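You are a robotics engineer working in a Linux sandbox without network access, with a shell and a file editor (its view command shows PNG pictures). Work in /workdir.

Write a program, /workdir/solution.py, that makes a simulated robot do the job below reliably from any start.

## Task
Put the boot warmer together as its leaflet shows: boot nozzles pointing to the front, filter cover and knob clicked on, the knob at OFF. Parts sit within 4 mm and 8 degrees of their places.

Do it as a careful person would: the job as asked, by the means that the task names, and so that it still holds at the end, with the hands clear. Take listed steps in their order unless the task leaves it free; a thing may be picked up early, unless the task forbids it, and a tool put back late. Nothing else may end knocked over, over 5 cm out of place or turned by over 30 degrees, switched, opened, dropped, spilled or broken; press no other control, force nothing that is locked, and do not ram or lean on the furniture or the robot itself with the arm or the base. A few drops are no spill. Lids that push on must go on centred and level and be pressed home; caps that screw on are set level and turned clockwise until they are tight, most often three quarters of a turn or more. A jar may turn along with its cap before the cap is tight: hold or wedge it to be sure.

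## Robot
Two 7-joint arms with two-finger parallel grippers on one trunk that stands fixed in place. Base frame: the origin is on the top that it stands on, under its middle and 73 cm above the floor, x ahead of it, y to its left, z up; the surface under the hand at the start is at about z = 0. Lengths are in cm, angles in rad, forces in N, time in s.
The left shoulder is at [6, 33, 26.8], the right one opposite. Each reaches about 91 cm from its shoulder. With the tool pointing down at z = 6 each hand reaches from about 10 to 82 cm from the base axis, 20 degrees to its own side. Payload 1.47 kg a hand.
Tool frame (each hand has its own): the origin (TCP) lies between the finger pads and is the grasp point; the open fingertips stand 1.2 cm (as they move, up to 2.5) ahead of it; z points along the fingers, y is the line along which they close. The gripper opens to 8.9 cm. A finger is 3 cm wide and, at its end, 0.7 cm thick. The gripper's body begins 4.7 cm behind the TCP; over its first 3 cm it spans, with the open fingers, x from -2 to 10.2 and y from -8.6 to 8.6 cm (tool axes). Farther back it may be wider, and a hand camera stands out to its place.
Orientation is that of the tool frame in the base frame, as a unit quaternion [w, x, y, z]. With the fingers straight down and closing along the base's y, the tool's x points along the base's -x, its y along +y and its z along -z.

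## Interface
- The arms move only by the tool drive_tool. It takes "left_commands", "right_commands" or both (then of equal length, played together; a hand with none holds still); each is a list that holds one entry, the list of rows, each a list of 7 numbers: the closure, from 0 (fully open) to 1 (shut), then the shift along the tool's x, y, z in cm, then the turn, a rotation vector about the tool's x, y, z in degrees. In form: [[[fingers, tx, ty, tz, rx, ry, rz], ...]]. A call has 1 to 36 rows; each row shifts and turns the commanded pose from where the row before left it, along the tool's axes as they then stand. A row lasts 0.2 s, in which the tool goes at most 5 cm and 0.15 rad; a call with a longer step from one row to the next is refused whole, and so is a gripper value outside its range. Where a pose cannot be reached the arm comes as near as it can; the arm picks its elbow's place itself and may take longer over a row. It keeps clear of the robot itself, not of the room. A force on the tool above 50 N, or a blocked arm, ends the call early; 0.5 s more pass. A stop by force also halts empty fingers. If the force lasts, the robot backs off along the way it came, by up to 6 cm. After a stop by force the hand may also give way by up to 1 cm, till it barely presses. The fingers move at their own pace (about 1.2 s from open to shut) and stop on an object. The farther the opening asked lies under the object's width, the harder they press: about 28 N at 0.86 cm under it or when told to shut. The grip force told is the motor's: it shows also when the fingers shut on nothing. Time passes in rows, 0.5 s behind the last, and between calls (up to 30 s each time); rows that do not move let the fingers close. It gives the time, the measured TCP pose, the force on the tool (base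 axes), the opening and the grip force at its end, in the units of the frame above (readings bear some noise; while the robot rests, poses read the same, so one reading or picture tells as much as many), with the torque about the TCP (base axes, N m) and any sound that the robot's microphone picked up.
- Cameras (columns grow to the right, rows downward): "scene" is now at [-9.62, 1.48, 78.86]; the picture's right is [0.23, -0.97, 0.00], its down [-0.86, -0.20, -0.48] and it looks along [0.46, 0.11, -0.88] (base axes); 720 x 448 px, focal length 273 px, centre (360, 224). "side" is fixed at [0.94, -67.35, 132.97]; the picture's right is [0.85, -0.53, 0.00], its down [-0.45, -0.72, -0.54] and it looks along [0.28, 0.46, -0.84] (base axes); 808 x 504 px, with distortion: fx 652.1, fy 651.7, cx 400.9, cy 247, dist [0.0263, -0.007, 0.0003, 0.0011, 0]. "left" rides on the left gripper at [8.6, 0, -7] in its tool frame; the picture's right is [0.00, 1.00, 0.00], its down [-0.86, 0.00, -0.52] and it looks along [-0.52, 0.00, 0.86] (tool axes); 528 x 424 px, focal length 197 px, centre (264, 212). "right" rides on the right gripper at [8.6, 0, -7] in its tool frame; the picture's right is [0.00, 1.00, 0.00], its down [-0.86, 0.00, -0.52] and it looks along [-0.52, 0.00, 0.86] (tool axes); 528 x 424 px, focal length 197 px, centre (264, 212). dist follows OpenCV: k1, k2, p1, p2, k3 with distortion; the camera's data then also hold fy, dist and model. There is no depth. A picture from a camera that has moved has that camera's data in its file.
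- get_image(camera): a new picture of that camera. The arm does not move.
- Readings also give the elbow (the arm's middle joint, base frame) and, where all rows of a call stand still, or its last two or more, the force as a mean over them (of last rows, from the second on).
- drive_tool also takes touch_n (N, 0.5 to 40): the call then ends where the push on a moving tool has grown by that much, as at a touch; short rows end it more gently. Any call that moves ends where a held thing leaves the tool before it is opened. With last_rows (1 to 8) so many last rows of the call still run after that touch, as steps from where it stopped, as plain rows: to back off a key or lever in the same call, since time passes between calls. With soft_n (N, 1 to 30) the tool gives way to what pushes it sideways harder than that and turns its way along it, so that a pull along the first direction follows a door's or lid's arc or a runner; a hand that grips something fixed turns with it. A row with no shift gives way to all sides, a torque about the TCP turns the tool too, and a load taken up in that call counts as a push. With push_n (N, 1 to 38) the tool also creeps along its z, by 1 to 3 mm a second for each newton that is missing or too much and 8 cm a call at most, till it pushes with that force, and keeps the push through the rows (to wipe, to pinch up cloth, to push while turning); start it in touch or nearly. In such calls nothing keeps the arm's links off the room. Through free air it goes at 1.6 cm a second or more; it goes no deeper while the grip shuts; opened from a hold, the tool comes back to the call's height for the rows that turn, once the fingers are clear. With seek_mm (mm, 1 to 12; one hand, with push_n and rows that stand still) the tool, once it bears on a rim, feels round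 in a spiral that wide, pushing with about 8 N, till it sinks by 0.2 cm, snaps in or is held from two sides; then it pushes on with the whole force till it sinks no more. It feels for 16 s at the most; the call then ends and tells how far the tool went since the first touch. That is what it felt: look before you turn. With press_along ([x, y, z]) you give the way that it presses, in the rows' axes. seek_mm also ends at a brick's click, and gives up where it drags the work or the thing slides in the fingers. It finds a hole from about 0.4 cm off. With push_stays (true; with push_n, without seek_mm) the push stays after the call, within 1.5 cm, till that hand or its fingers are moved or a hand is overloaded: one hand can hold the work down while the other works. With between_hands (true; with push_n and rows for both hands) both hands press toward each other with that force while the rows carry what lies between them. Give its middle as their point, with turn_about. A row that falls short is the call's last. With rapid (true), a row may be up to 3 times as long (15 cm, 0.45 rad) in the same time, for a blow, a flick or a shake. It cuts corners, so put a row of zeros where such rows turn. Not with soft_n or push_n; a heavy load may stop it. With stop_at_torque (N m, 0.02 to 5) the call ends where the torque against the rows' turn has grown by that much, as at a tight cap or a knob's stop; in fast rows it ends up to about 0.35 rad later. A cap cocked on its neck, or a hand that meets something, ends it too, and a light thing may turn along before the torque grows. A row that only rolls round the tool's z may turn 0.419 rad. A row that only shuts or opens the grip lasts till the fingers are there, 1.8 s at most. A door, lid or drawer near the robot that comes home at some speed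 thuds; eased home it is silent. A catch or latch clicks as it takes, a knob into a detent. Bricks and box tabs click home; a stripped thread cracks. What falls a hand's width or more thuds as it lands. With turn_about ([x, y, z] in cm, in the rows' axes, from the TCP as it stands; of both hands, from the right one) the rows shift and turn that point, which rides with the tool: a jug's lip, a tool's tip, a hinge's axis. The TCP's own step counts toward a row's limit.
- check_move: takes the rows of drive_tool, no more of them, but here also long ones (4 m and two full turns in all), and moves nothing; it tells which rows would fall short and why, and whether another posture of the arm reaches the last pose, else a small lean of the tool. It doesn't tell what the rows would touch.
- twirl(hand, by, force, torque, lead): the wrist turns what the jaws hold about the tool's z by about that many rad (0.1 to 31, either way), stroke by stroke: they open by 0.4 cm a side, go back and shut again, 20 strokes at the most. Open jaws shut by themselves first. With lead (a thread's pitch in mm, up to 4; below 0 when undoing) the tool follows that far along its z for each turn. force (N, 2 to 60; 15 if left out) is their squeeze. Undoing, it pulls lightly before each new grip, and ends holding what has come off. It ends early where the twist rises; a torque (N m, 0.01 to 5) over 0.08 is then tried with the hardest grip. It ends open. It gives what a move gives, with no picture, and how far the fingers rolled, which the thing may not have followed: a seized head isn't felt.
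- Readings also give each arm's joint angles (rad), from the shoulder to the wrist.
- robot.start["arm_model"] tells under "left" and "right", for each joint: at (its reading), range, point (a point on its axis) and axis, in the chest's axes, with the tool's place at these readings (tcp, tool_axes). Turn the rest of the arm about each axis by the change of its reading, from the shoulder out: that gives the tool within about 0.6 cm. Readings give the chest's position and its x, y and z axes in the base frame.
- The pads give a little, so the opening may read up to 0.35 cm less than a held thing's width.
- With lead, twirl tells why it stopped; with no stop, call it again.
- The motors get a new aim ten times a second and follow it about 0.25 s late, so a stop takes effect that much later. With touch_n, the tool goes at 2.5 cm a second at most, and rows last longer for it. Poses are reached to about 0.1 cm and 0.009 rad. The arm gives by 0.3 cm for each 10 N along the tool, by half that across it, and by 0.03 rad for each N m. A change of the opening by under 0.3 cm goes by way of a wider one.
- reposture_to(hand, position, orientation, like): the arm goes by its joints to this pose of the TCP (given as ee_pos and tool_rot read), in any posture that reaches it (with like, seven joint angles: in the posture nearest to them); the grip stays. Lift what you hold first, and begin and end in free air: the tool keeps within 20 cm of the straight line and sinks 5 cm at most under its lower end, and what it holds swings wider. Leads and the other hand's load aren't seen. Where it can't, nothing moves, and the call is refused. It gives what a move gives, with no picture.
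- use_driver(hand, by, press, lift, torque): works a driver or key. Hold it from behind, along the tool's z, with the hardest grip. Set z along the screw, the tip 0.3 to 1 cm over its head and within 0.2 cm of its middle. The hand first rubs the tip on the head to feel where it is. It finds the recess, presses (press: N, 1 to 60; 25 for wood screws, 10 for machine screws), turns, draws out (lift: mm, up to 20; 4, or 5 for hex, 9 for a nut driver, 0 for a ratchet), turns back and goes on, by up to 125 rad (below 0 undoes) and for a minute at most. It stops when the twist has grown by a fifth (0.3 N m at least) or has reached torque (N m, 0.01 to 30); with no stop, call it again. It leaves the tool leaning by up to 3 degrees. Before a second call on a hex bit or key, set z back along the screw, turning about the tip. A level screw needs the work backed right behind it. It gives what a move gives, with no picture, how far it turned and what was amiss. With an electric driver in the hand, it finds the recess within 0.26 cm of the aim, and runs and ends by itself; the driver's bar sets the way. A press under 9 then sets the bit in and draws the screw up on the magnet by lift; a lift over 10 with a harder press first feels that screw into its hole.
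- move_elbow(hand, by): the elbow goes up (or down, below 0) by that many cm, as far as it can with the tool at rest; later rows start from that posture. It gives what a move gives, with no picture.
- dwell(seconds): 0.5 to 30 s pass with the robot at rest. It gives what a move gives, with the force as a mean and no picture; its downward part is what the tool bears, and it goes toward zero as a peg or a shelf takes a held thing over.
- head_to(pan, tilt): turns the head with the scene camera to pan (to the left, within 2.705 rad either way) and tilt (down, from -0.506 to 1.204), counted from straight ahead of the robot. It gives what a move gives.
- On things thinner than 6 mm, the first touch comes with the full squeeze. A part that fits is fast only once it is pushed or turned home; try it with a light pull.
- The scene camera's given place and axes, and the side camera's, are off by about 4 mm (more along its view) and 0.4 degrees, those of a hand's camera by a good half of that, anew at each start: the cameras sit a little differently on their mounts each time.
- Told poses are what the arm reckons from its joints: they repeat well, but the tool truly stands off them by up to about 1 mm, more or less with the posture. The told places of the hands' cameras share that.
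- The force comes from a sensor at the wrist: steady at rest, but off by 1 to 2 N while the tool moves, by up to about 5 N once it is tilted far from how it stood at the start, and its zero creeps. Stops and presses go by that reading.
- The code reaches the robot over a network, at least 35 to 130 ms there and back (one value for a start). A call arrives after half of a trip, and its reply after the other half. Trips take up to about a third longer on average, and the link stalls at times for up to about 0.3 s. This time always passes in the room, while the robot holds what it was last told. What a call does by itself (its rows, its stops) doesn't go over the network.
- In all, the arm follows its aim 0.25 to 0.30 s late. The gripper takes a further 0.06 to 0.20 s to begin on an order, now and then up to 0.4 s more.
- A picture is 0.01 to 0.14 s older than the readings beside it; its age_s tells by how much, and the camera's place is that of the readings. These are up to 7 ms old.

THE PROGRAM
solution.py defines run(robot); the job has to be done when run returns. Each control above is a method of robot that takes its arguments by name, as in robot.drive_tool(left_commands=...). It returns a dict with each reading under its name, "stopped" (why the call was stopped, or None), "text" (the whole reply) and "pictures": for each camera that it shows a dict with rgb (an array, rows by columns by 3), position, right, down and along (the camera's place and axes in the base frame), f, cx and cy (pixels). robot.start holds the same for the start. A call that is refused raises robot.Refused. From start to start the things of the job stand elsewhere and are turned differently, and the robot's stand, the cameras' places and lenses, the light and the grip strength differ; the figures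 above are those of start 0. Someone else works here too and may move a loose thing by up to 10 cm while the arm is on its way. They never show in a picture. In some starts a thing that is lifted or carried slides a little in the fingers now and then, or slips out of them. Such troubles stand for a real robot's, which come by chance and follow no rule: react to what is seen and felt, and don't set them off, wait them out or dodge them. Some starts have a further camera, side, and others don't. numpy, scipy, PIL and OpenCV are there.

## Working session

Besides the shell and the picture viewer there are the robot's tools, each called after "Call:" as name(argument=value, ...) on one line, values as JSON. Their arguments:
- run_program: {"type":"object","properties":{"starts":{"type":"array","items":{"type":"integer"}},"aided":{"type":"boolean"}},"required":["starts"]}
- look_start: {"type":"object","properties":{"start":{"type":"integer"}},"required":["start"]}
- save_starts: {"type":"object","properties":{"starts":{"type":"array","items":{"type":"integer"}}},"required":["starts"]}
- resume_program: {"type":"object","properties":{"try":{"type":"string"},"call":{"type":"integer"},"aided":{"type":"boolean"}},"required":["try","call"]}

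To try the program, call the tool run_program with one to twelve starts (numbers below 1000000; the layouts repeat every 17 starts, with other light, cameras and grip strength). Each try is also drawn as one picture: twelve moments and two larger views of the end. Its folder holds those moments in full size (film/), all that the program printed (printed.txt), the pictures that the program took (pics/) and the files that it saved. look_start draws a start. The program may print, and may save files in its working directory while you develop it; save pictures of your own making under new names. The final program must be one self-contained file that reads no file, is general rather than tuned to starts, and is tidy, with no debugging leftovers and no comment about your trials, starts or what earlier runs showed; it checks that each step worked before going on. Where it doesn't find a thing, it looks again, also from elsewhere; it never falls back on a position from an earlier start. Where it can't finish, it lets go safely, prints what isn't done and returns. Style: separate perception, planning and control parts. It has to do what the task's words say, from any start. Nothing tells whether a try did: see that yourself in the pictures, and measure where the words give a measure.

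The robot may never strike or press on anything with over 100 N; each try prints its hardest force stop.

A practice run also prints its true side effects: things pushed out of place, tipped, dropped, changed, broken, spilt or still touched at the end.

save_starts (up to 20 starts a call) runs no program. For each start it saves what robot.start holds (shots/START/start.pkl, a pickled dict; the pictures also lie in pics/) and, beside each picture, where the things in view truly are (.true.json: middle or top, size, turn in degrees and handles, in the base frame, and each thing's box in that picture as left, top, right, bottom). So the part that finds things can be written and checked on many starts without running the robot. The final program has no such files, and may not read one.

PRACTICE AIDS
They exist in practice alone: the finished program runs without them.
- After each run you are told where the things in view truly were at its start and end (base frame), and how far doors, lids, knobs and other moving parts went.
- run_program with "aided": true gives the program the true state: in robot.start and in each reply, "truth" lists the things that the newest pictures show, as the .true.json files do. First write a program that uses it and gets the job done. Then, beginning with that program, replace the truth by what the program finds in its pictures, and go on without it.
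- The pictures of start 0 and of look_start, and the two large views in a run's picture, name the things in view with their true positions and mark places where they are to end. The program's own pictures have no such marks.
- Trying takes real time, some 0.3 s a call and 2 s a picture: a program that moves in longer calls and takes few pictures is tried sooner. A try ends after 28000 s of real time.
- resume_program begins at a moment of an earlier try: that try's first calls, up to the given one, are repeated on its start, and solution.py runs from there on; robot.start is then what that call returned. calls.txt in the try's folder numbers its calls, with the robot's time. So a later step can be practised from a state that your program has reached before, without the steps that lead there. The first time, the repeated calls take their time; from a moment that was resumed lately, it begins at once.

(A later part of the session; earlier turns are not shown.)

```bash
cd /workdir && ls && ls runs | tail -5 && wc -l src/*.py solution.py && cat build.sh
```

```text
build.sh
data
dev
pics
runs
shots
showtruth.py
showtruth2.py
solution.py
src
start0
012_start28
012_start29
012_start32
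013_start5
014_start0
   253 src/s00_geometry.py
   238 src/s10_models.py
   100 src/s15_arm.py
   744 src/s20_perception.py
   490 src/s30_planning.py
   151 src/s40_control.py
   501 src/s50_task.py
  2562 solution.py
  5039 total
#!/bin/bash
cd /workdir
if [ "$1" = final ]; then cat src/s*.py > solution.py; else cat src/s*.py dev/debug.py > solution.py; fi
python -m py_compile solution.py && rm -rf __pycache__; wc -l solution.py
```

```bash
cd /workdir && cat src/s50_task.py
```

```text
# ======================================================================================
# The job
# ======================================================================================

# Until the room has been seen, the hands keep above this.
UNSEEN = COLUMNS + MAST + Boxes.spanning((5, 100, -120, 120, -5, 13), (58, 100, -120, 120, 0, 28))
TRIES = 12  # looks, transfers and setbacks allowed for one place


class Job:
    """Looks, plans and acts, one part after the other. One hand is busy at a time while the other is parked."""

    def __init__(self, robot):
        self.hands = {side: Hand(robot, side) for side in HANDS}
        self.cameras = {side: Camera() for side in HANDS}
        self.planner = Planner({side: hand.arm for side, hand in self.hands.items()})
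        self.busy, self.scene = "right", None
        self.held = None  # the transfer whose part is in the hand
        self.way_back = None  # where the hand came from, while its fingers are at a part

    @property
    def hand(self):
        return self.hands[self.busy]

    @property
    def idle(self):
        return HANDS[self.busy == "left"]

    @property
    def open_places(self):
        return [place for place in PLACES if not self.scene or place not in self.scene.fitted]

    # ---- Moving ----

    def arm_boxes(self, side):
        hand = self.hands[side]
        return hand.arm.boxes(hand.joints) + hand_boxes(hand.gap).at(hand.pose)

    def load(self, side):
        """What a hand holds, in its own frame."""
        return self.held.load if self.held and self.held.side == side else Boxes()

    def go(self, target, near=None):
        """Takes the busy hand to a pose, in a posture near the given one or else in the easiest."""
        hand, scene = self.hand, self.scene
        q, reached = hand.arm.solve(target[None]) if near is None else hand.arm.follow(target[None], near)
        usable = np.isfinite(reached[0]) if near is None else reached[0]
        obstacles = scene.ground + scene.wall + scene.solids() if scene else UNSEEN
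        other_arm = self.arm_boxes(self.idle) + self.load(self.idle).at(self.hands[self.idle].pose)
        mover = Mover(hand.arm, obstacles, other_arm, hand.gap, self.load(self.busy))
        legs = mover.route_by_way_of(hand.joints, self.planner.parked[self.busy], q[0]) if usable else None
        if legs is None:
            raise NoWay(f"the {self.busy} hand finds no way")
        hand.travel(legs, target)

    def park(self):
        if separation(self.hand.pose, PARKING[self.busy])[0] > 2:
            self.go(PARKING[self.busy])

    def switch_to(self, side):
        if side != self.busy:
            self.park()
            self.busy = side

    @contextlib.contextmanager
    def other_hand(self):
        """Lets the idle hand act while the busy one stays where it is."""
        self.busy = self.idle
        try:
            yield
        finally:
            self.busy = self.idle

    # ---- Looking ----

    def view(self):
        hand = self.hand
        own = hand.arm.boxes(hand.joints)[5:] + hand_boxes(hand.gap)[:12].grown(0.1).at(hand.pose)
        return View(hand.picture(), self.cameras[self.busy], hand.pose, own + self.arm_boxes(self.idle))

    def side_views(self, transfer):
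        """A picture of the hovering part by the other hand, if that can get there."""
        poses, views = self.planner.side_viewpoints(self.scene, transfer, self.arm_boxes(self.busy)), []
        with self.other_hand():
            for T in poses:
                with contextlib.suppress(NoWay):
                    self.go(T)
                    views.append(self.view())
                    break
            self.park()
        return views

    def views_from(self, side, poses):
        """Pictures from those of the poses that the hand gets to."""
        self.switch_to(side)
        views = []
        for T in poses:
            with contextlib.suppress(NoWay):
                self.go(T)
                views.append(self.view())
        return views

    def views_around(self, point, count=3):
        sides = [self.busy] if self.held else [self.busy, self.idle]
        tour = self.planner.viewpoints(self.scene, point, sides, self.load(self.busy), count)
        return self.views_from(*tour) or [self.view()]

    def near_views(self, side, offset=0.0):
        sign = 1 if side == "left" else -1
        targets = [np.array([25, sign * (y + offset), 0]) for y in (54, 32, 10)]
        return self.views_from(side, [viewpoint(target, 44, 0, 76, 18) for target in targets])

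    def far_views(self, side, base, offset=0.0):
        sign = 1 if side == "left" else -1
        targets = [np.array([52, base[1, 3] + sign * (y + offset), 0]) for y in (10, 30, 50)]
        return self.views_from(side, [viewpoint(target, 43, 0, 77, 19) for target in targets])

    def base_views(self, side, base):
        sign = 1 if side == "left" else -1
        top = apply(base, BASE_TOP * Z)
        return self.views_from(side, [viewpoint(top, 27, sign * azimuth, 70) for azimuth in (-130, -50, 20, 90)])

    def survey(self):
        """Finds the base, sets the cameras by it, and maps the table."""
        for offset in (0, 8, -8):
            views = []
            for side in HANDS:
                views += self.near_views(side, offset)
                learn_table_colour(self.cameras[side], views)
            base = find_base(views)
            if base.quality > SURE:
                break
        else:
            raise Stuck("the base isn't found")
        close, far = [], []
        for side in HANDS[::-1]:
            close += self.base_views(side, base.pose)
            far += self.far_views(side, base.pose)
        views += close + far
        base = calibrate(close, base.pose)
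        if len(close) < 4 or base.quality < 1.4 * SURE:
            raise Setback("the cameras don't agree on the base")
        board = find_board(views, base.pose).pose
        self.scene = Scene(base.pose, board, find_leaflet(far, board)[0], find_table(views, board))
        self.scene.clutter = find_clutter(views, self.scene)
        self.search(views, *self.whole_table())
        self.scene.clutter = Boxes()
        self.scene.clutter = find_clutter(views, self.scene)

    def whole_table(self):
        x, y, _ = self.scene.base[:3, 3]
        return (x - 32, y - 70, 0.3), (x + 40, y + 66, 13)

    def search(self, views, low, high):
        for thorough in (False, False, True):
            wanted = self.scene.unaccounted()
            if wanted and views:
                find_parts(views, self.scene, wanted, low, (*high[:2], high[2] + 7 * thorough), thorough)

    def search_table(self, offset):
        views = [view for side in (self.busy, self.idle)
                 for view in self.near_views(side, offset) + self.far_views(side, self.scene.base, offset)]
        self.recheck(views, missing_from(views, self.scene, self.scene.loose))
        self.search(views, *self.whole_table())

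    def recheck(self, views, things):
        """Measures loose things anew, and forgets those that are gone."""
        for thing in things:
            found = polish(thing.kind, thing.pose, views, self.scene, thing)
            thing.pose, thing.inspected = found.pose, True
            if found.quality < SURE:
                self.scene.loose.remove(thing)

    def inspect(self, point):
        """Looks at a spot from several sides and brings the scene up to date there."""
        views = self.views_around(point)
        self.track_base(views)
        near = [thing for thing in self.scene.loose if np.linalg.norm((thing.middle - point)[:2]) < 16]
        self.recheck(views, [thing for thing in near if in_sight(thing, views, self.scene.solids(thing))])
        self.search(views, (*point[:2] - 22, 0.3), (*point[:2] + 22, 13))

    def track_base(self, views, load=Boxes()):
        """Follows the base if the views show enough of it, and looks for it anew if it isn't where it was."""
        found = follow_base(views, self.scene, load)
        if found.points < 150:
            return
        if found.quality < SURE:
            views = self.views_around(apply(self.scene.base, (BASE_TOP + 4) * Z))
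            found = follow_base(views, self.scene)
        if found.quality < SURE:
            found = follow_base(views, replace(self.scene, base=find_base(views).pose))
        if found.quality < SURE:
            raise Setback("the base isn't where it was", self.scene.base[:3, 3])
        self.scene.base = found.pose

    def confirm(self, thing, views):
        """Brings a thing's pose up to date, unless it has been moved."""
        T = confirmed(thing, views, self.scene)
        if T is None:
            raise Setback(f"the {thing.kind.name} isn't as it was", thing.middle)
        thing.pose = T

    def misfit(self, place, views):
        """How far a fitted part is from its place, as a share of what is allowed, or None if it is hidden."""
        scene = self.scene
        found = fit_standing(place.kind, scene.base @ scene.fitted[place], views, scene.assembly(place).grown(-0.05))
        if found.points < 25:
            return None
        if found.quality < FAIR:
            return np.inf
        seen = inverse(scene.base) @ found.pose
        errors = [separation(place.pose @ S, seen, place.kind.shape.middle) for S in place.turns]
        return min(max(distance / 0.4, angle / 8) for distance, angle in errors)

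    def verify(self, place, misfit):
        """Takes a closer look at a part that may not be in its place."""
        if misfit is None or misfit > 0.55:
            middle = apply(self.scene.base @ place.pose, place.kind.shape.middle)
            views = self.views_around(middle)
            self.track_base(views)
            if (self.misfit(place, views) or 0) > (0.65 if place.kind is KNOB else 0.9):
                self.scene.unfit(place)
                raise Setback(f"the {place.name} isn't in its place", middle)

    def look_over(self):
        """Checks all parts that show on the finished warmer."""
        views = self.views_around(apply(self.scene.base, 14 * Z), 4)
        self.track_base(views)
        for place in PLACES:
            self.verify(place, self.misfit(place, views) or 0)

    # ---- Handling ----

    def reach_for(self, transfer):
        """Brings the fingertips just short of a part, checking on the way that things lie as they did."""
        self.switch_to(transfer.side)
        hand, thing, scene = self.hand, transfer.thing, self.scene
        hand.open_to(0 if transfer.drags else opening_for(transfer.width))
        self.go(transfer.pick @ shift(z=-STAND_OFF), transfer.at_pick)
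        first = self.view()
        self.confirm(thing, [first])
        neighbours = [t for t in scene.loose if t is not thing and np.linalg.norm(t.middle - thing.middle) < 20]
        moved = missing_from([first], scene, neighbours)
        if moved:
            raise Setback(f"the {moved[0].kind.name} isn't as it was", moved[0].middle)
        self.way_back = hand.pose
        if hand.slide(transfer.pick @ shift(z=-transfer.clear_of_part)):
            raise Setback(f"something is in the way of the {thing.kind.name}", thing.middle)
        last = self.view()
        if fit_loose(thing.kind, thing.pose, [last], scene, thing).quality < LIKELY:
            raise Setback(f"the {thing.kind.name} isn't as it was", thing.middle)
        self.confirm(thing, [first, last])

    def pick(self, transfer):
        self.reach_for(transfer)
        hand, thing = self.hand, transfer.thing
        hand.slide(transfer.pick @ shift(z=-transfer.clear_of_part), transfer.pick, stride=0.4, touch_n=6)
        if separation(hand.pose, transfer.pick)[0] > 0.4:
            raise Setback(f"the fingers met something by the {thing.kind.name}", thing.middle)
        hand.grip()
        if not hand.holds(transfer.width):
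            raise Setback(f"the grip on the {thing.kind.name} failed", thing.middle)
        self.scene.loose.remove(thing)
        self.held, self.way_back = transfer, None
        if hand.slide(shift(z=LIFT) @ transfer.pick, stride=1.5) or transfer.backs_out and hand.slide(transfer.lifted):
            raise Setback(f"the {thing.kind.name} didn't come up", thing.middle)

    def drag(self, transfer):
        self.reach_for(transfer)
        hand, thing = self.hand, transfer.thing
        offset = transfer.goal[:3, 3] - thing.pose[:3, 3]
        hand.slide(shift(z=1.0) @ transfer.pick, stride=1.0)
        if not hand.lower(shift(z=-1.2) @ transfer.pick, 2):
            raise Setback(f"the fingers missed the {thing.kind.name}", thing.middle)
        hand.drag(shift(*offset[:2]) @ hand.pose)
        hand.slide(hand.pose @ shift(z=-STAND_OFF), stride=2.0)
        thing.pose, self.way_back = transfer.goal, None
        self.inspect(thing.middle)

    def goal_seen(self, transfer, views, load):
        """Where the part has to go, by what the views show of the base or the tube that takes it."""
        scene, place = self.scene, transfer.place
        self.track_base(views, load)
        goal = scene.base @ place.pose
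        if place.below:
            tube = place.below.kind
            found = fit_standing(tube, scene.base @ scene.fitted[place.below], views, scene.assembly(place.below) + load)
            if found.quality > FAIR:
                mouth = apply(found.pose, tube.shape.vertices[:, 2].max() * Z)
                goal = shift(*mouth[:2], goal[2, 3]) @ turn(Z, heading(tube.nearest_twin(found.pose, goal)[:3, 0]))
        return max((goal @ S for S in place.turns), key=lambda T: np.sum(T[:3, :3] * transfer.goal[:3, :3]))

    def check_hold(self):
        if not self.hand.holds(self.held.width):
            raise Setback(f"the {self.held.thing.kind.name} slipped out")

    def measure(self, transfer, views):
        """Brings a transfer up to date: how the part lies in the fingers, and where it has to go."""
        self.check_hold()
        tool = views[0].tool
        found = fit_held(transfer.thing.kind, tool @ inverse(transfer.grasp), views, self.scene.solids())
        if found.quality > FAIR:
            transfer.grasp = inverse(found.pose) @ tool
        if transfer.place:
            transfer.goal = self.goal_seen(transfer, views, transfer.load.at(tool))

    def aim(self, transfer, in_doubt=False):
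        """Brings the part over its goal. The other hand looks too if the hand's own camera may be misled."""
        planned = transfer.grasp
        for _ in range(4):
            self.go(transfer.hover, transfer.at_goal)
            view = self.view()
            self.measure(transfer, [view])
            distance, angle = separation(self.hand.pose, transfer.hover)
            if distance < 0.4 and angle < 3:
                break
        slanted = transfer.release[2, 2] > -0.8
        if in_doubt or slanted or separation(planned, transfer.grasp)[1] > 4:
            self.go(transfer.hover, transfer.at_goal)
            self.measure(transfer, [self.view(), *self.side_views(transfer)])
        if self.hand.is_off(transfer.hover, 0.6):
            self.go(transfer.hover, transfer.at_goal)

    def insert(self, transfer):
        """Lowers the part into its place and pushes it home.

        Gives the height by which it seems to fall short, or None if it didn't go in and has been lifted again.
        """
        hand, place, home = self.hand, transfer.place, transfer.release
        catches = hand.catches

        def height():
            self.check_hold()
            return 0 if hand.catches > catches else hand.pose[2, 3] - home[2, 3]

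        hand.slide(shift(z=place.slide + 0.7) @ home, stride=0.5, touch_n=5)
        hand.lower(shift(z=-0.6) @ home, 5)
        self.check_hold()
        hand.lower(shift(z=-0.9) @ home, 10)
        if height() > place.rim:
            hand.seek()
            if height() < place.slide - 0.5:
                hand.lower(shift(z=-0.9) @ home, 10)
        unclicked = place.clicks and hand.catches == catches
        if (unclicked or height() > 0.2) and height() < max(place.rim, 0.6):
            hand.lower(shift(z=-1.2) @ home, 18)
            if place.clicks and hand.catches == catches and hand.resists_pull():
                hand.catches += 1
                hand.lower(shift(z=-0.9) @ home, 10)
        if hand.catches > catches if place.clicks else height() < min(place.rim, 0.9):
            return height()
        hand.slide(shift(z=HOVER + place.slide - height()) @ hand.pose, stride=1.5)
        return None

    def release(self):
        """Opens the fingers and draws them back."""
        hand = self.hand
        hand.open_to(opening_for(self.held.width))
        self.held = None
        hand.slide(hand.pose @ shift(z=-STAND_OFF), stride=2.0)

    def set_down(self, transfer):
        self.aim(transfer)
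        self.hand.slide(shift(z=0.8) @ transfer.release, stride=0.5, touch_n=4)
        self.hand.lower(shift(z=-0.8) @ transfer.release, 3)
        self.release()
        thing = Thing(transfer.thing.kind, transfer.goal)
        self.scene.loose.append(thing)
        self.confirm(thing, [self.view()])

    def fit(self, transfer):
        place, scene = transfer.place, self.scene
        for attempt in range(3):
            self.aim(transfer, in_doubt=attempt > 0)
            shortfall = self.insert(transfer)
            if shortfall is not None:
                break
        else:
            raise Setback(f"the {place.name} doesn't go in", transfer.goal[:3, 3])
        self.release()
        scene.fitted[place] = inverse(scene.base) @ transfer.goal
        views = [self.view()]
        self.track_base(views)
        self.verify(place, self.misfit(place, views) if shortfall < 0.3 else None)
        self.planner.mishaps.clear()

    def carry_out(self, transfer):
        """Does a transfer. If that fails other than by a slip, the planner is told where."""
        try:
            if transfer.drags:
                self.drag(transfer)
            else:
                self.pick(transfer)
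                self.fit(transfer) if transfer.place else self.set_down(transfer)
        except Setback:
            if transfer.thing in self.scene.loose:
                self.planner.mishaps.append((transfer.side, transfer.pick))
            elif not self.held or self.hand.holds(transfer.width):
                self.planner.mishaps.append((transfer.side, transfer.release))
            raise

    def check_catches(self):
        """A catch that has been heard to pop has to be clicked in again."""
        clicked = [place for place in self.scene.fitted if place.clicks]
        if sum(hand.catches for hand in self.hands.values()) < len(clicked):
            for place in clicked:
                self.scene.unfit(place)
            raise Setback("a catch has come undone", apply(self.scene.base, BASE_TOP * Z))

    def empty_hand(self):
        """Sets down what the hand holds, and gets the fingers clear."""
        hand, held = self.hand, self.held
        if held and hand.holds(held.width):
            self.held = self.planner.put_aside(self.scene, held, hand.joints) or held
            if self.held is held:
                raise Stuck(f"there is no room to set the {held.thing.kind.name} down")
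            self.set_down(self.held)
        elif held or self.way_back is not None:
            if held or hand.closure == 1.0 and hand.gap > 0.3:
                hand.open_to(opening_for(hand.gap))
            clear = shift(z=LIFT) @ hand.pose if held else self.way_back
            self.held = self.way_back = None
            hand.slide(clear, stride=2.0)

    # ---- The steps ----

    def recover(self, setback):
        """Empties the hand and looks at where the trouble was."""
        where = self.hand.pose[:3, 3] * [1, 1, 0] if setback.where is None else setback.where
        if self.scene:
            with self.other_hand(), contextlib.suppress(NoWay):
                self.park()
            self.empty_hand()
            self.inspect(where)
            if self.scene.unaccounted():
                self.search_table(0)

    def advance(self, place, attempt):
        """Does the next thing toward filling a place."""
        things = [thing for thing in self.scene.loose if thing.kind is place.kind]
        if not things:
            self.search_table(6 * (attempt % 3 - 1))
            return
        transfer = self.planner.next_transfer(self.scene, place, self.busy)
        if transfer:
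            things = [transfer.thing] if transfer.thing.pose[2, 2] < 0.998 else []
        doubtful = next((thing for thing in things if not thing.inspected), None)
        if doubtful:
            doubtful.inspected = True
            self.inspect(doubtful.middle)
        elif not transfer:
            raise Stuck(f"there is no way to take the {place.kind.name}")
        else:
            self.carry_out(transfer)
        self.check_catches()

    def assemble(self):
        tries, setback = Counter(), None
        while True:
            due = self.open_places[0].name if self.open_places else "last look"
            tries[due] += 1
            if tries[due] > TRIES:
                raise Stuck(f"the {due} fails again and again")
            try:
                if setback:
                    self.recover(setback)
                    setback = None
                if not self.scene:
                    self.survey()
                if not self.open_places:
                    return self.look_over()
                self.advance(self.open_places[0], tries[due])
            except Setback as trouble:
                print(f"Setback: {trouble}.")
                setback = trouble

    def withdraw(self):
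        """Lets go of anything that is still held, on whatever lies under it at worst, and parks the hand."""
        for _ in range(2):
            with contextlib.suppress(Setback, Stuck):
                self.empty_hand()
        if self.held:
            self.hand.slide(shift(z=-self.hand.pose[2, 3]) @ self.hand.pose, stride=0.5, touch_n=4)
            self.release()
        with contextlib.suppress(Setback):
            self.park()
        with self.other_hand(), contextlib.suppress(Setback):
            self.park()


def run(robot):
    job = Job(robot)
    try:
        job.assemble()
        print("The boot warmer is put together.")
    except Stuck as trouble:
        undone = ", ".join(place.name for place in job.open_places) or "the last look"
        print(f"Stopped because {trouble}. Not done: {undone}.")
    job.withdraw()
```

```bash
cd /workdir && cat src/s40_control.py && cat dev/debug.py
```

```text
# ======================================================================================
# Control: rows for the robot, and what it reads back
# ======================================================================================

class Setback(Exception):
    """A step that didn't go as planned, and where that was."""

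    def __init__(self, text, where=None):
        super().__init__(text)
        self.where = where


class NoWay(Setback):
    """A move that wasn't begun."""


class Stuck(Exception):
    """The job can't go on."""


def rows_along(path, closure, stride):
    """Rows that follow a path of tool poses, setting off and ending gently."""
    steps = np.array([separation(A, B) for A, B in zip(path, path[1:])])
    effort = np.r_[0, np.cumsum(np.maximum(steps[:, 0] / stride, steps[:, 1] / 7.5) + 1e-9)]
    count = int(np.ceil(effort[-1]))
    shares = np.ones(count) if count < 2 else np.r_[0.5, np.ones(count - 1), 0.5]
    places = np.interp(np.cumsum(shares) / shares.sum() * effort[-1], effort, np.arange(len(path)))
    rows, here = [], path[0]
    for place in places:
        k = min(int(place), len(path) - 2)
        there = between(path[k], path[k + 1], place - k)
        step = inverse(here) @ there
        rows.append([closure, *step[:3, 3].tolist(), *np.degrees(rotation_vector(step[:3, :3])).tolist()])
        here = there
    return rows


class Hand:
    """One arm of the robot, with its gripper and its camera."""

    def __init__(self, robot, name):
        self.robot, self.name = robot, name
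        start = robot.start
        self.arm = Arm(start["arm_model"][name], pose(np.array(start["chest axes"]).T, start["chest position"]))
        self.catches = 0  # snaps heard less pops heard
        self._read(start)
        self.closure = float(np.clip(1 - self.gap / OPEN_GAP, 0, 1))

    def _read(self, reply):
        w, x, y, z = reply[f"{self.name}_tool_rot"]
        self.pose = pose(Rotation.from_quat([x, y, z, w]).as_matrix(), reply[f"{self.name}_ee_pos"])
        self.joints = np.array(reply[f"{self.name}_joint angles"], float)
        self.gap = reply[f"{self.name}_finger_gap"]
        self.force = np.array(reply[f"{self.name}_wrist_force"], float)
        heard = str(reply.get("heard", ""))
        self.catches += heard.count("snap") - heard.count("pop")
        return reply["stopped"]

    def _drive(self, rows, **options):
        """Plays the rows. Gives the reason why they were stopped, or None."""
        for first in range(0, len(rows), 36):
            commands = {f"{self.name}_commands": [rows[first:first + 36]]}
            stopped = self._read(self.robot.drive_tool(**commands, **options))
            if stopped:
                return stopped
        return None

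    def _still(self, count=1):
        return [[self.closure, 0, 0, 0, 0, 0, 0]] * count

    def slide(self, *targets, stride=3.0, **options):
        """Goes in straight lines through the targets."""
        corners = [self.pose, *targets]
        rows = [row for A, B in zip(corners, corners[1:]) for row in rows_along([A, B], self.closure, stride)]
        return self._drive(rows, **options)

    def travel(self, legs, target):
        """Follows a route that ends at the target."""
        for leg in legs:
            end = target if leg is legs[-1] else self.arm.tools(leg.posture)[0]
            stopped = self._swing(leg.posture, end) if leg.by_joints else self.slide(end, stride=4.0)
            if not stopped and leg is legs[-1] and self.is_off(end, 0.3) and not self.is_off(end, 1.5):
                stopped = self.slide(end)
            if stopped or self.is_off(end, 0.6 if leg is legs[-1] else 1.5):
                raise Setback(f"the {self.name} hand didn't get through: {stopped or 'out of reach'}")

    def is_off(self, target, tolerance):
        distance, angle = separation(self.pose, target)
        return distance > tolerance or angle > 3 * tolerance

    def _swing(self, posture, end):
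        """Goes by the joints, in pieces so short that the robot has no reason to choose another way."""
        change = np.abs(posture - self.joints)
        if change.max() < 0.2:
            return self.slide(end)
        stops = np.linspace(self.joints, posture, int(change[:6].max() / 1.2) + 2)[1:]
        for q, T in zip(stops, [*self.arm.tools(stops)[:-1], end]):
            x, y, z, w = Rotation.from_matrix(T[:3, :3]).as_quat().tolist()
            try:
                stopped = self._read(self.robot.reposture_to(hand=self.name, position=T[:3, 3].tolist(),
                                                             orientation=[w, x, y, z], like=q.tolist()))
            except self.robot.Refused:
                on_the_way = self.arm.tools(np.linspace(self.joints, q, 20)[1:-1])
                stopped = self._drive(rows_along([self.pose, *on_the_way, T], self.closure, 4.0))
            if stopped or self.is_off(T, 1.5):
                return stopped or "out of reach"
        return None

    def open_to(self, gap):
        self.closure = float(np.clip(1 - gap / OPEN_GAP, 0, 1))
        self._drive(self._still())

    def grip(self):
        self.closure = 1.0
        self._drive(self._still())
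        self._drive(self._still())

    def holds(self, width):
        return self.closure == 1.0 and -0.5 < self.gap - width < 0.4

    def lower(self, target, force):
        """Goes slowly toward a target till it meets that force. The stop leaves the hand all but unloaded."""
        return self.slide(target, stride=0.25, touch_n=force)

    def seek(self):
        """Feels around on a rim for the way in."""
        self._drive(self._still(6), push_n=10, press_along=self._downward(), seek_mm=4)

    def drag(self, target):
        return self.slide(target, stride=0.6, push_n=5, press_along=self._downward())

    def _downward(self):
        return (-self.pose[2, :3]).tolist()

    def _weigh(self):
        self._drive(self._still(3))
        return self.force[2]

    def resists_pull(self):
        """Whether what the hand holds stays put under a light pull."""
        at_rest = self._weigh()
        for _ in range(5):
            self.slide(shift(z=0.07) @ self.pose)
            if at_rest - self._weigh() > 3:
                return True
        return False

    def picture(self):
        return self.robot.get_image(camera=self.name)["pictures"][self.name]


# ---- development logging (not part of the final file) ----
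import pickle as _pk, time as _tm, traceback as _tb
np.set_printoptions(precision=2, suppress=True, linewidth=200)
_LOG = open('log.txt', 'w'); _S = dict(n=0, truth=[], job=None, calls=0)
def _log(*a):
    print(*a, file=_LOG, flush=True)
def _slant(T): return round(float(np.degrees(np.arccos(np.clip(-T[2, 2], -1, 1)))))
def _terr(kind, T):
    c = apply(T, kind.shape.middle); tr = [t for t in _S['truth'] if t['name'] == kind.name]
    if not tr: return ''
    t = min(tr, key=lambda t: np.linalg.norm(t['centre'] - c))
    return f"err {c - t['centre']} yaw {heading(T[:3, 0]):.0f}/{t['yaw'] + 90:.0f} tilt {np.degrees(np.arccos(np.clip(T[2, 2], -1, 1))):.1f}/{t['tilt']}"
class _Robot:
    def __init__(self, robot): self._r = robot; self.start = robot.start; self.Refused = robot.Refused
    def __getattr__(self, name):
        f = getattr(self._r, name)
        def call(**k):
            try: r = f(**k)
            except self.Refused as e: _log(f"    REFUSED {name} {str(e)[:200]} {k if name == 'reposture_to' else ''}"); raise
            _S['calls'] += 1
            if name == 'get_image': _S['truth'] = r.get('truth', [])
            else:
                side = 'left' if 'left_commands' in k or k.get('hand') == 'left' else 'right'
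                opts = ' '.join(f'{a}={b}' for a, b in k.items() if a in ('touch_n', 'push_n', 'seek_mm'))
                extra = ' '.join(str(b) for a, b in r.items() if 'went' in a or 'heard' in a)
                stop = r['stopped'] or ''
                stop = 'TOUCH' if 'changed by as much' in stop else 'SANK' if 'it sank' in stop else stop[:150]
                if name == 'reposture_to' and np.abs(np.array(r[side + '_joint angles']) - k['like']).max() > 0.2: _log(f"    repos {side[0]} like {np.array(k['like'])} got {np.array(r[side + '_joint angles'])}")
                if opts or stop or extra:
                    _log(f"    #{_S['calls']} t{r['time']:.0f} {side[0]} {opts} {np.array(r[side + '_ee_pos'])} F {np.array(r[side + '_wrist_force'])} gap {r[side + '_finger_gap']} {extra} {stop}")
                known = ('time', 'left', 'right', 'chest', 'head', 'stopped', 'truth', 'heard', 'the left tool went', 'the right tool went')
                odd = [l for l in r['text'].split('\n') if l.strip() and not l.startswith(known)]
                if odd: _log('      text:', odd[:4])
            return r
        return call
def _wrap(owner, name, after=None, before=None):
    f = getattr(owner, name) if owner else globals()[name]
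    def g(*a, **k):
        if before: before(*a, **k)
        t = _tm.time()
        r = f(*a, **k)
        if after: after(r, _tm.time() - t, *a, **k)
        return r
    if owner: setattr(owner, name, g)
    else: globals()[name] = g
def _state(scene):
    return scene and dict(base=scene.base, board=scene.board, leaflet=scene.leaflet, table=(scene.table.poses, scene.table.halves), clutter=(scene.clutter.poses, scene.clutter.halves),
                loose=[(t.kind.name, t.pose) for t in scene.loose], fitted=[(p.name, t) for p, t in scene.fitted.items()])
def _saveview(v, dt, job):
    v.n = _S['n']; _S['n'] += 1
    _pk.dump(dict(png=cv2.imencode('.png', v.rgb[:, :, ::-1])[1], told=v.told, focal=v.focal, centre=v.centre, tool=v.tool, robot=(v.robot.poses, v.robot.halves), side=job.busy, cam=(v.camera.correction, v.camera.table),
                  truth=_S['truth'], scene=_state(job.scene), joints=job.hand.joints, gap=job.hand.gap, held=job.held and job.held.side == job.busy and (job.held.thing.kind.name, job.held.grasp)), open(f'v{v.n:03d}.pkl', 'wb'))
_wrap(Job, 'view', _saveview)
def _vs(views): return 'v' + ','.join(str(getattr(v, 'n', '?')) for v in views[:4])
def _plan(t, dt, P, scene, place, busy):
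    _log(f"PLAN {place.name} #{_S['calls']} {dt:.0f}s:", t and f"{'' if t.place else 'DRAG ' if t.drags else 'DETOUR '}{t.side} {t.thing.kind.name} {t.thing.middle.round(1)} cost {t.cost:.1f} w {t.width} slant {_slant(t.pick)}/{_slant(t.goal @ t.grasp)} pt {apply(t.grasp, (0, 0, fingertip(t.width) - 0.6)).round(1)} goal {t.goal[:3, 3].round(1)} back {t.backs_out}")
_wrap(Planner, 'next_transfer', _plan)
_wrap(None, 'polish', lambda r, dt, kind, T, views, *a: _log(f"  polish {kind.name} {_vs(views)} at {apply(r.pose, kind.shape.middle).round(1)} q {r.quality:.2f} n {r.points:.0f} moved {np.round(separation(r.pose, T, kind.shape.middle), 2)}", _terr(kind, r.pose) if len(views) < 5 else ''))
_wrap(None, 'fit_held', lambda r, dt, kind, T, v, b: _log(f"  held {kind.name} {_vs(v)} q {r.quality:.2f} n {r.points:.0f} in tool {v[0].tool[:3, :3].T @ twist_between(T, r.pose, kind.shape.middle)[:3]} {np.degrees(v[0].tool[:3, :3].T @ twist_between(T, r.pose)[3:]).round(1)}", _terr(kind, r.pose)))
_wrap(None, 'fit_standing', lambda r, dt, kind, T, views, b: _log(f"  standing {kind.name} {_vs(views)} q {r.quality:.2f} n {r.points:.0f} moved {twist_between(T, r.pose, kind.shape.middle)[:3]} {np.degrees(twist_between(T, r.pose)[3:]).round(1)}", _terr(kind, r.pose)))
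_wrap(None, 'follow_base', lambda r, dt, views, scene, *a: _log(f"  base {_vs(views)} q {r.quality:.2f} n {r.points:.0f} at {r.pose[:3, 3]} {heading(r.pose[:3, 0]):.2f}", [t['centre'] for t in _S['truth'] if t['name'] == 'boot warmer base']))
_wrap(None, 'find_parts', lambda r, dt, views, scene, wanted, low, high, thorough=False: _log(f"  find_parts {_vs(views)} {dt:.0f}s thorough {thorough} wanted {len(wanted)} left {[k.name for k in r]}"))
_wrap(None, 'missing_from', lambda r, dt, views, scene, things: r and _log(f"  missing {_vs(views)} {[(t.kind.name, t.middle.round(1)) for t in r]}"))
_wrap(Job, 'misfit', lambda r, dt, job, place, views: _log(f"  misfit {place.name} {r and round(r, 2)}"))
_wrap(Job, 'insert', lambda r, dt, job, t: _log(f"  inserted {r}"), lambda job, t: _log(f"  insert: home {(t.goal @ t.grasp)[:3, 3]}"))
_wrap(Hand, 'resists_pull', lambda r, dt, h: _log(f"  pull {r}"))
_wrap(Hand, 'grip', lambda r, dt, h: _log(f"  grip gap {h.gap} F {h.force}"))
def _rec(job, s):
    _log(f"RECOVER #{_S['calls']} {s} {s.where}")
    if 'get through' in str(s): _log('    at', job.hand.joints, job.hand.pose[:3, 3], 'route', _S['legs'][0], [(l.posture, l.by_joints) for l in _S['legs'][1]], _S['legs'][2][:3, 3])
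_wrap(Job, 'recover', None, _rec)
_wrap(None, 'calibrate', lambda r, *a: _log(f"  calibrated q {r.quality:.2f} {r.pose[:3, 3]}"))
_wrap(Job, 'inspect', None, lambda job, p: _log(f"INSPECT {p}"))
def _drift(r, dt, h, legs, target):
    if abs(h.joints[2]) > 0.35: _log(f"    drift {h.name[0]} {h.joints} planned {legs[-1].posture}")
_wrap(Hand, 'travel', _drift, lambda h, legs, target: _S.update(legs=(h.joints, legs, target)))
_wrap(Job, 'look_over', None, lambda job: _log('LOOK OVER'))
_run = run
def run(robot):
    t = _tm.time()
    try: _run(_Robot(robot))
    except Exception: print(_tb.format_exc())
    print(f"[{_S['n']} views, {_tm.time() - t:.0f}s, cpu {_tm.process_time():.0f}s]")
```

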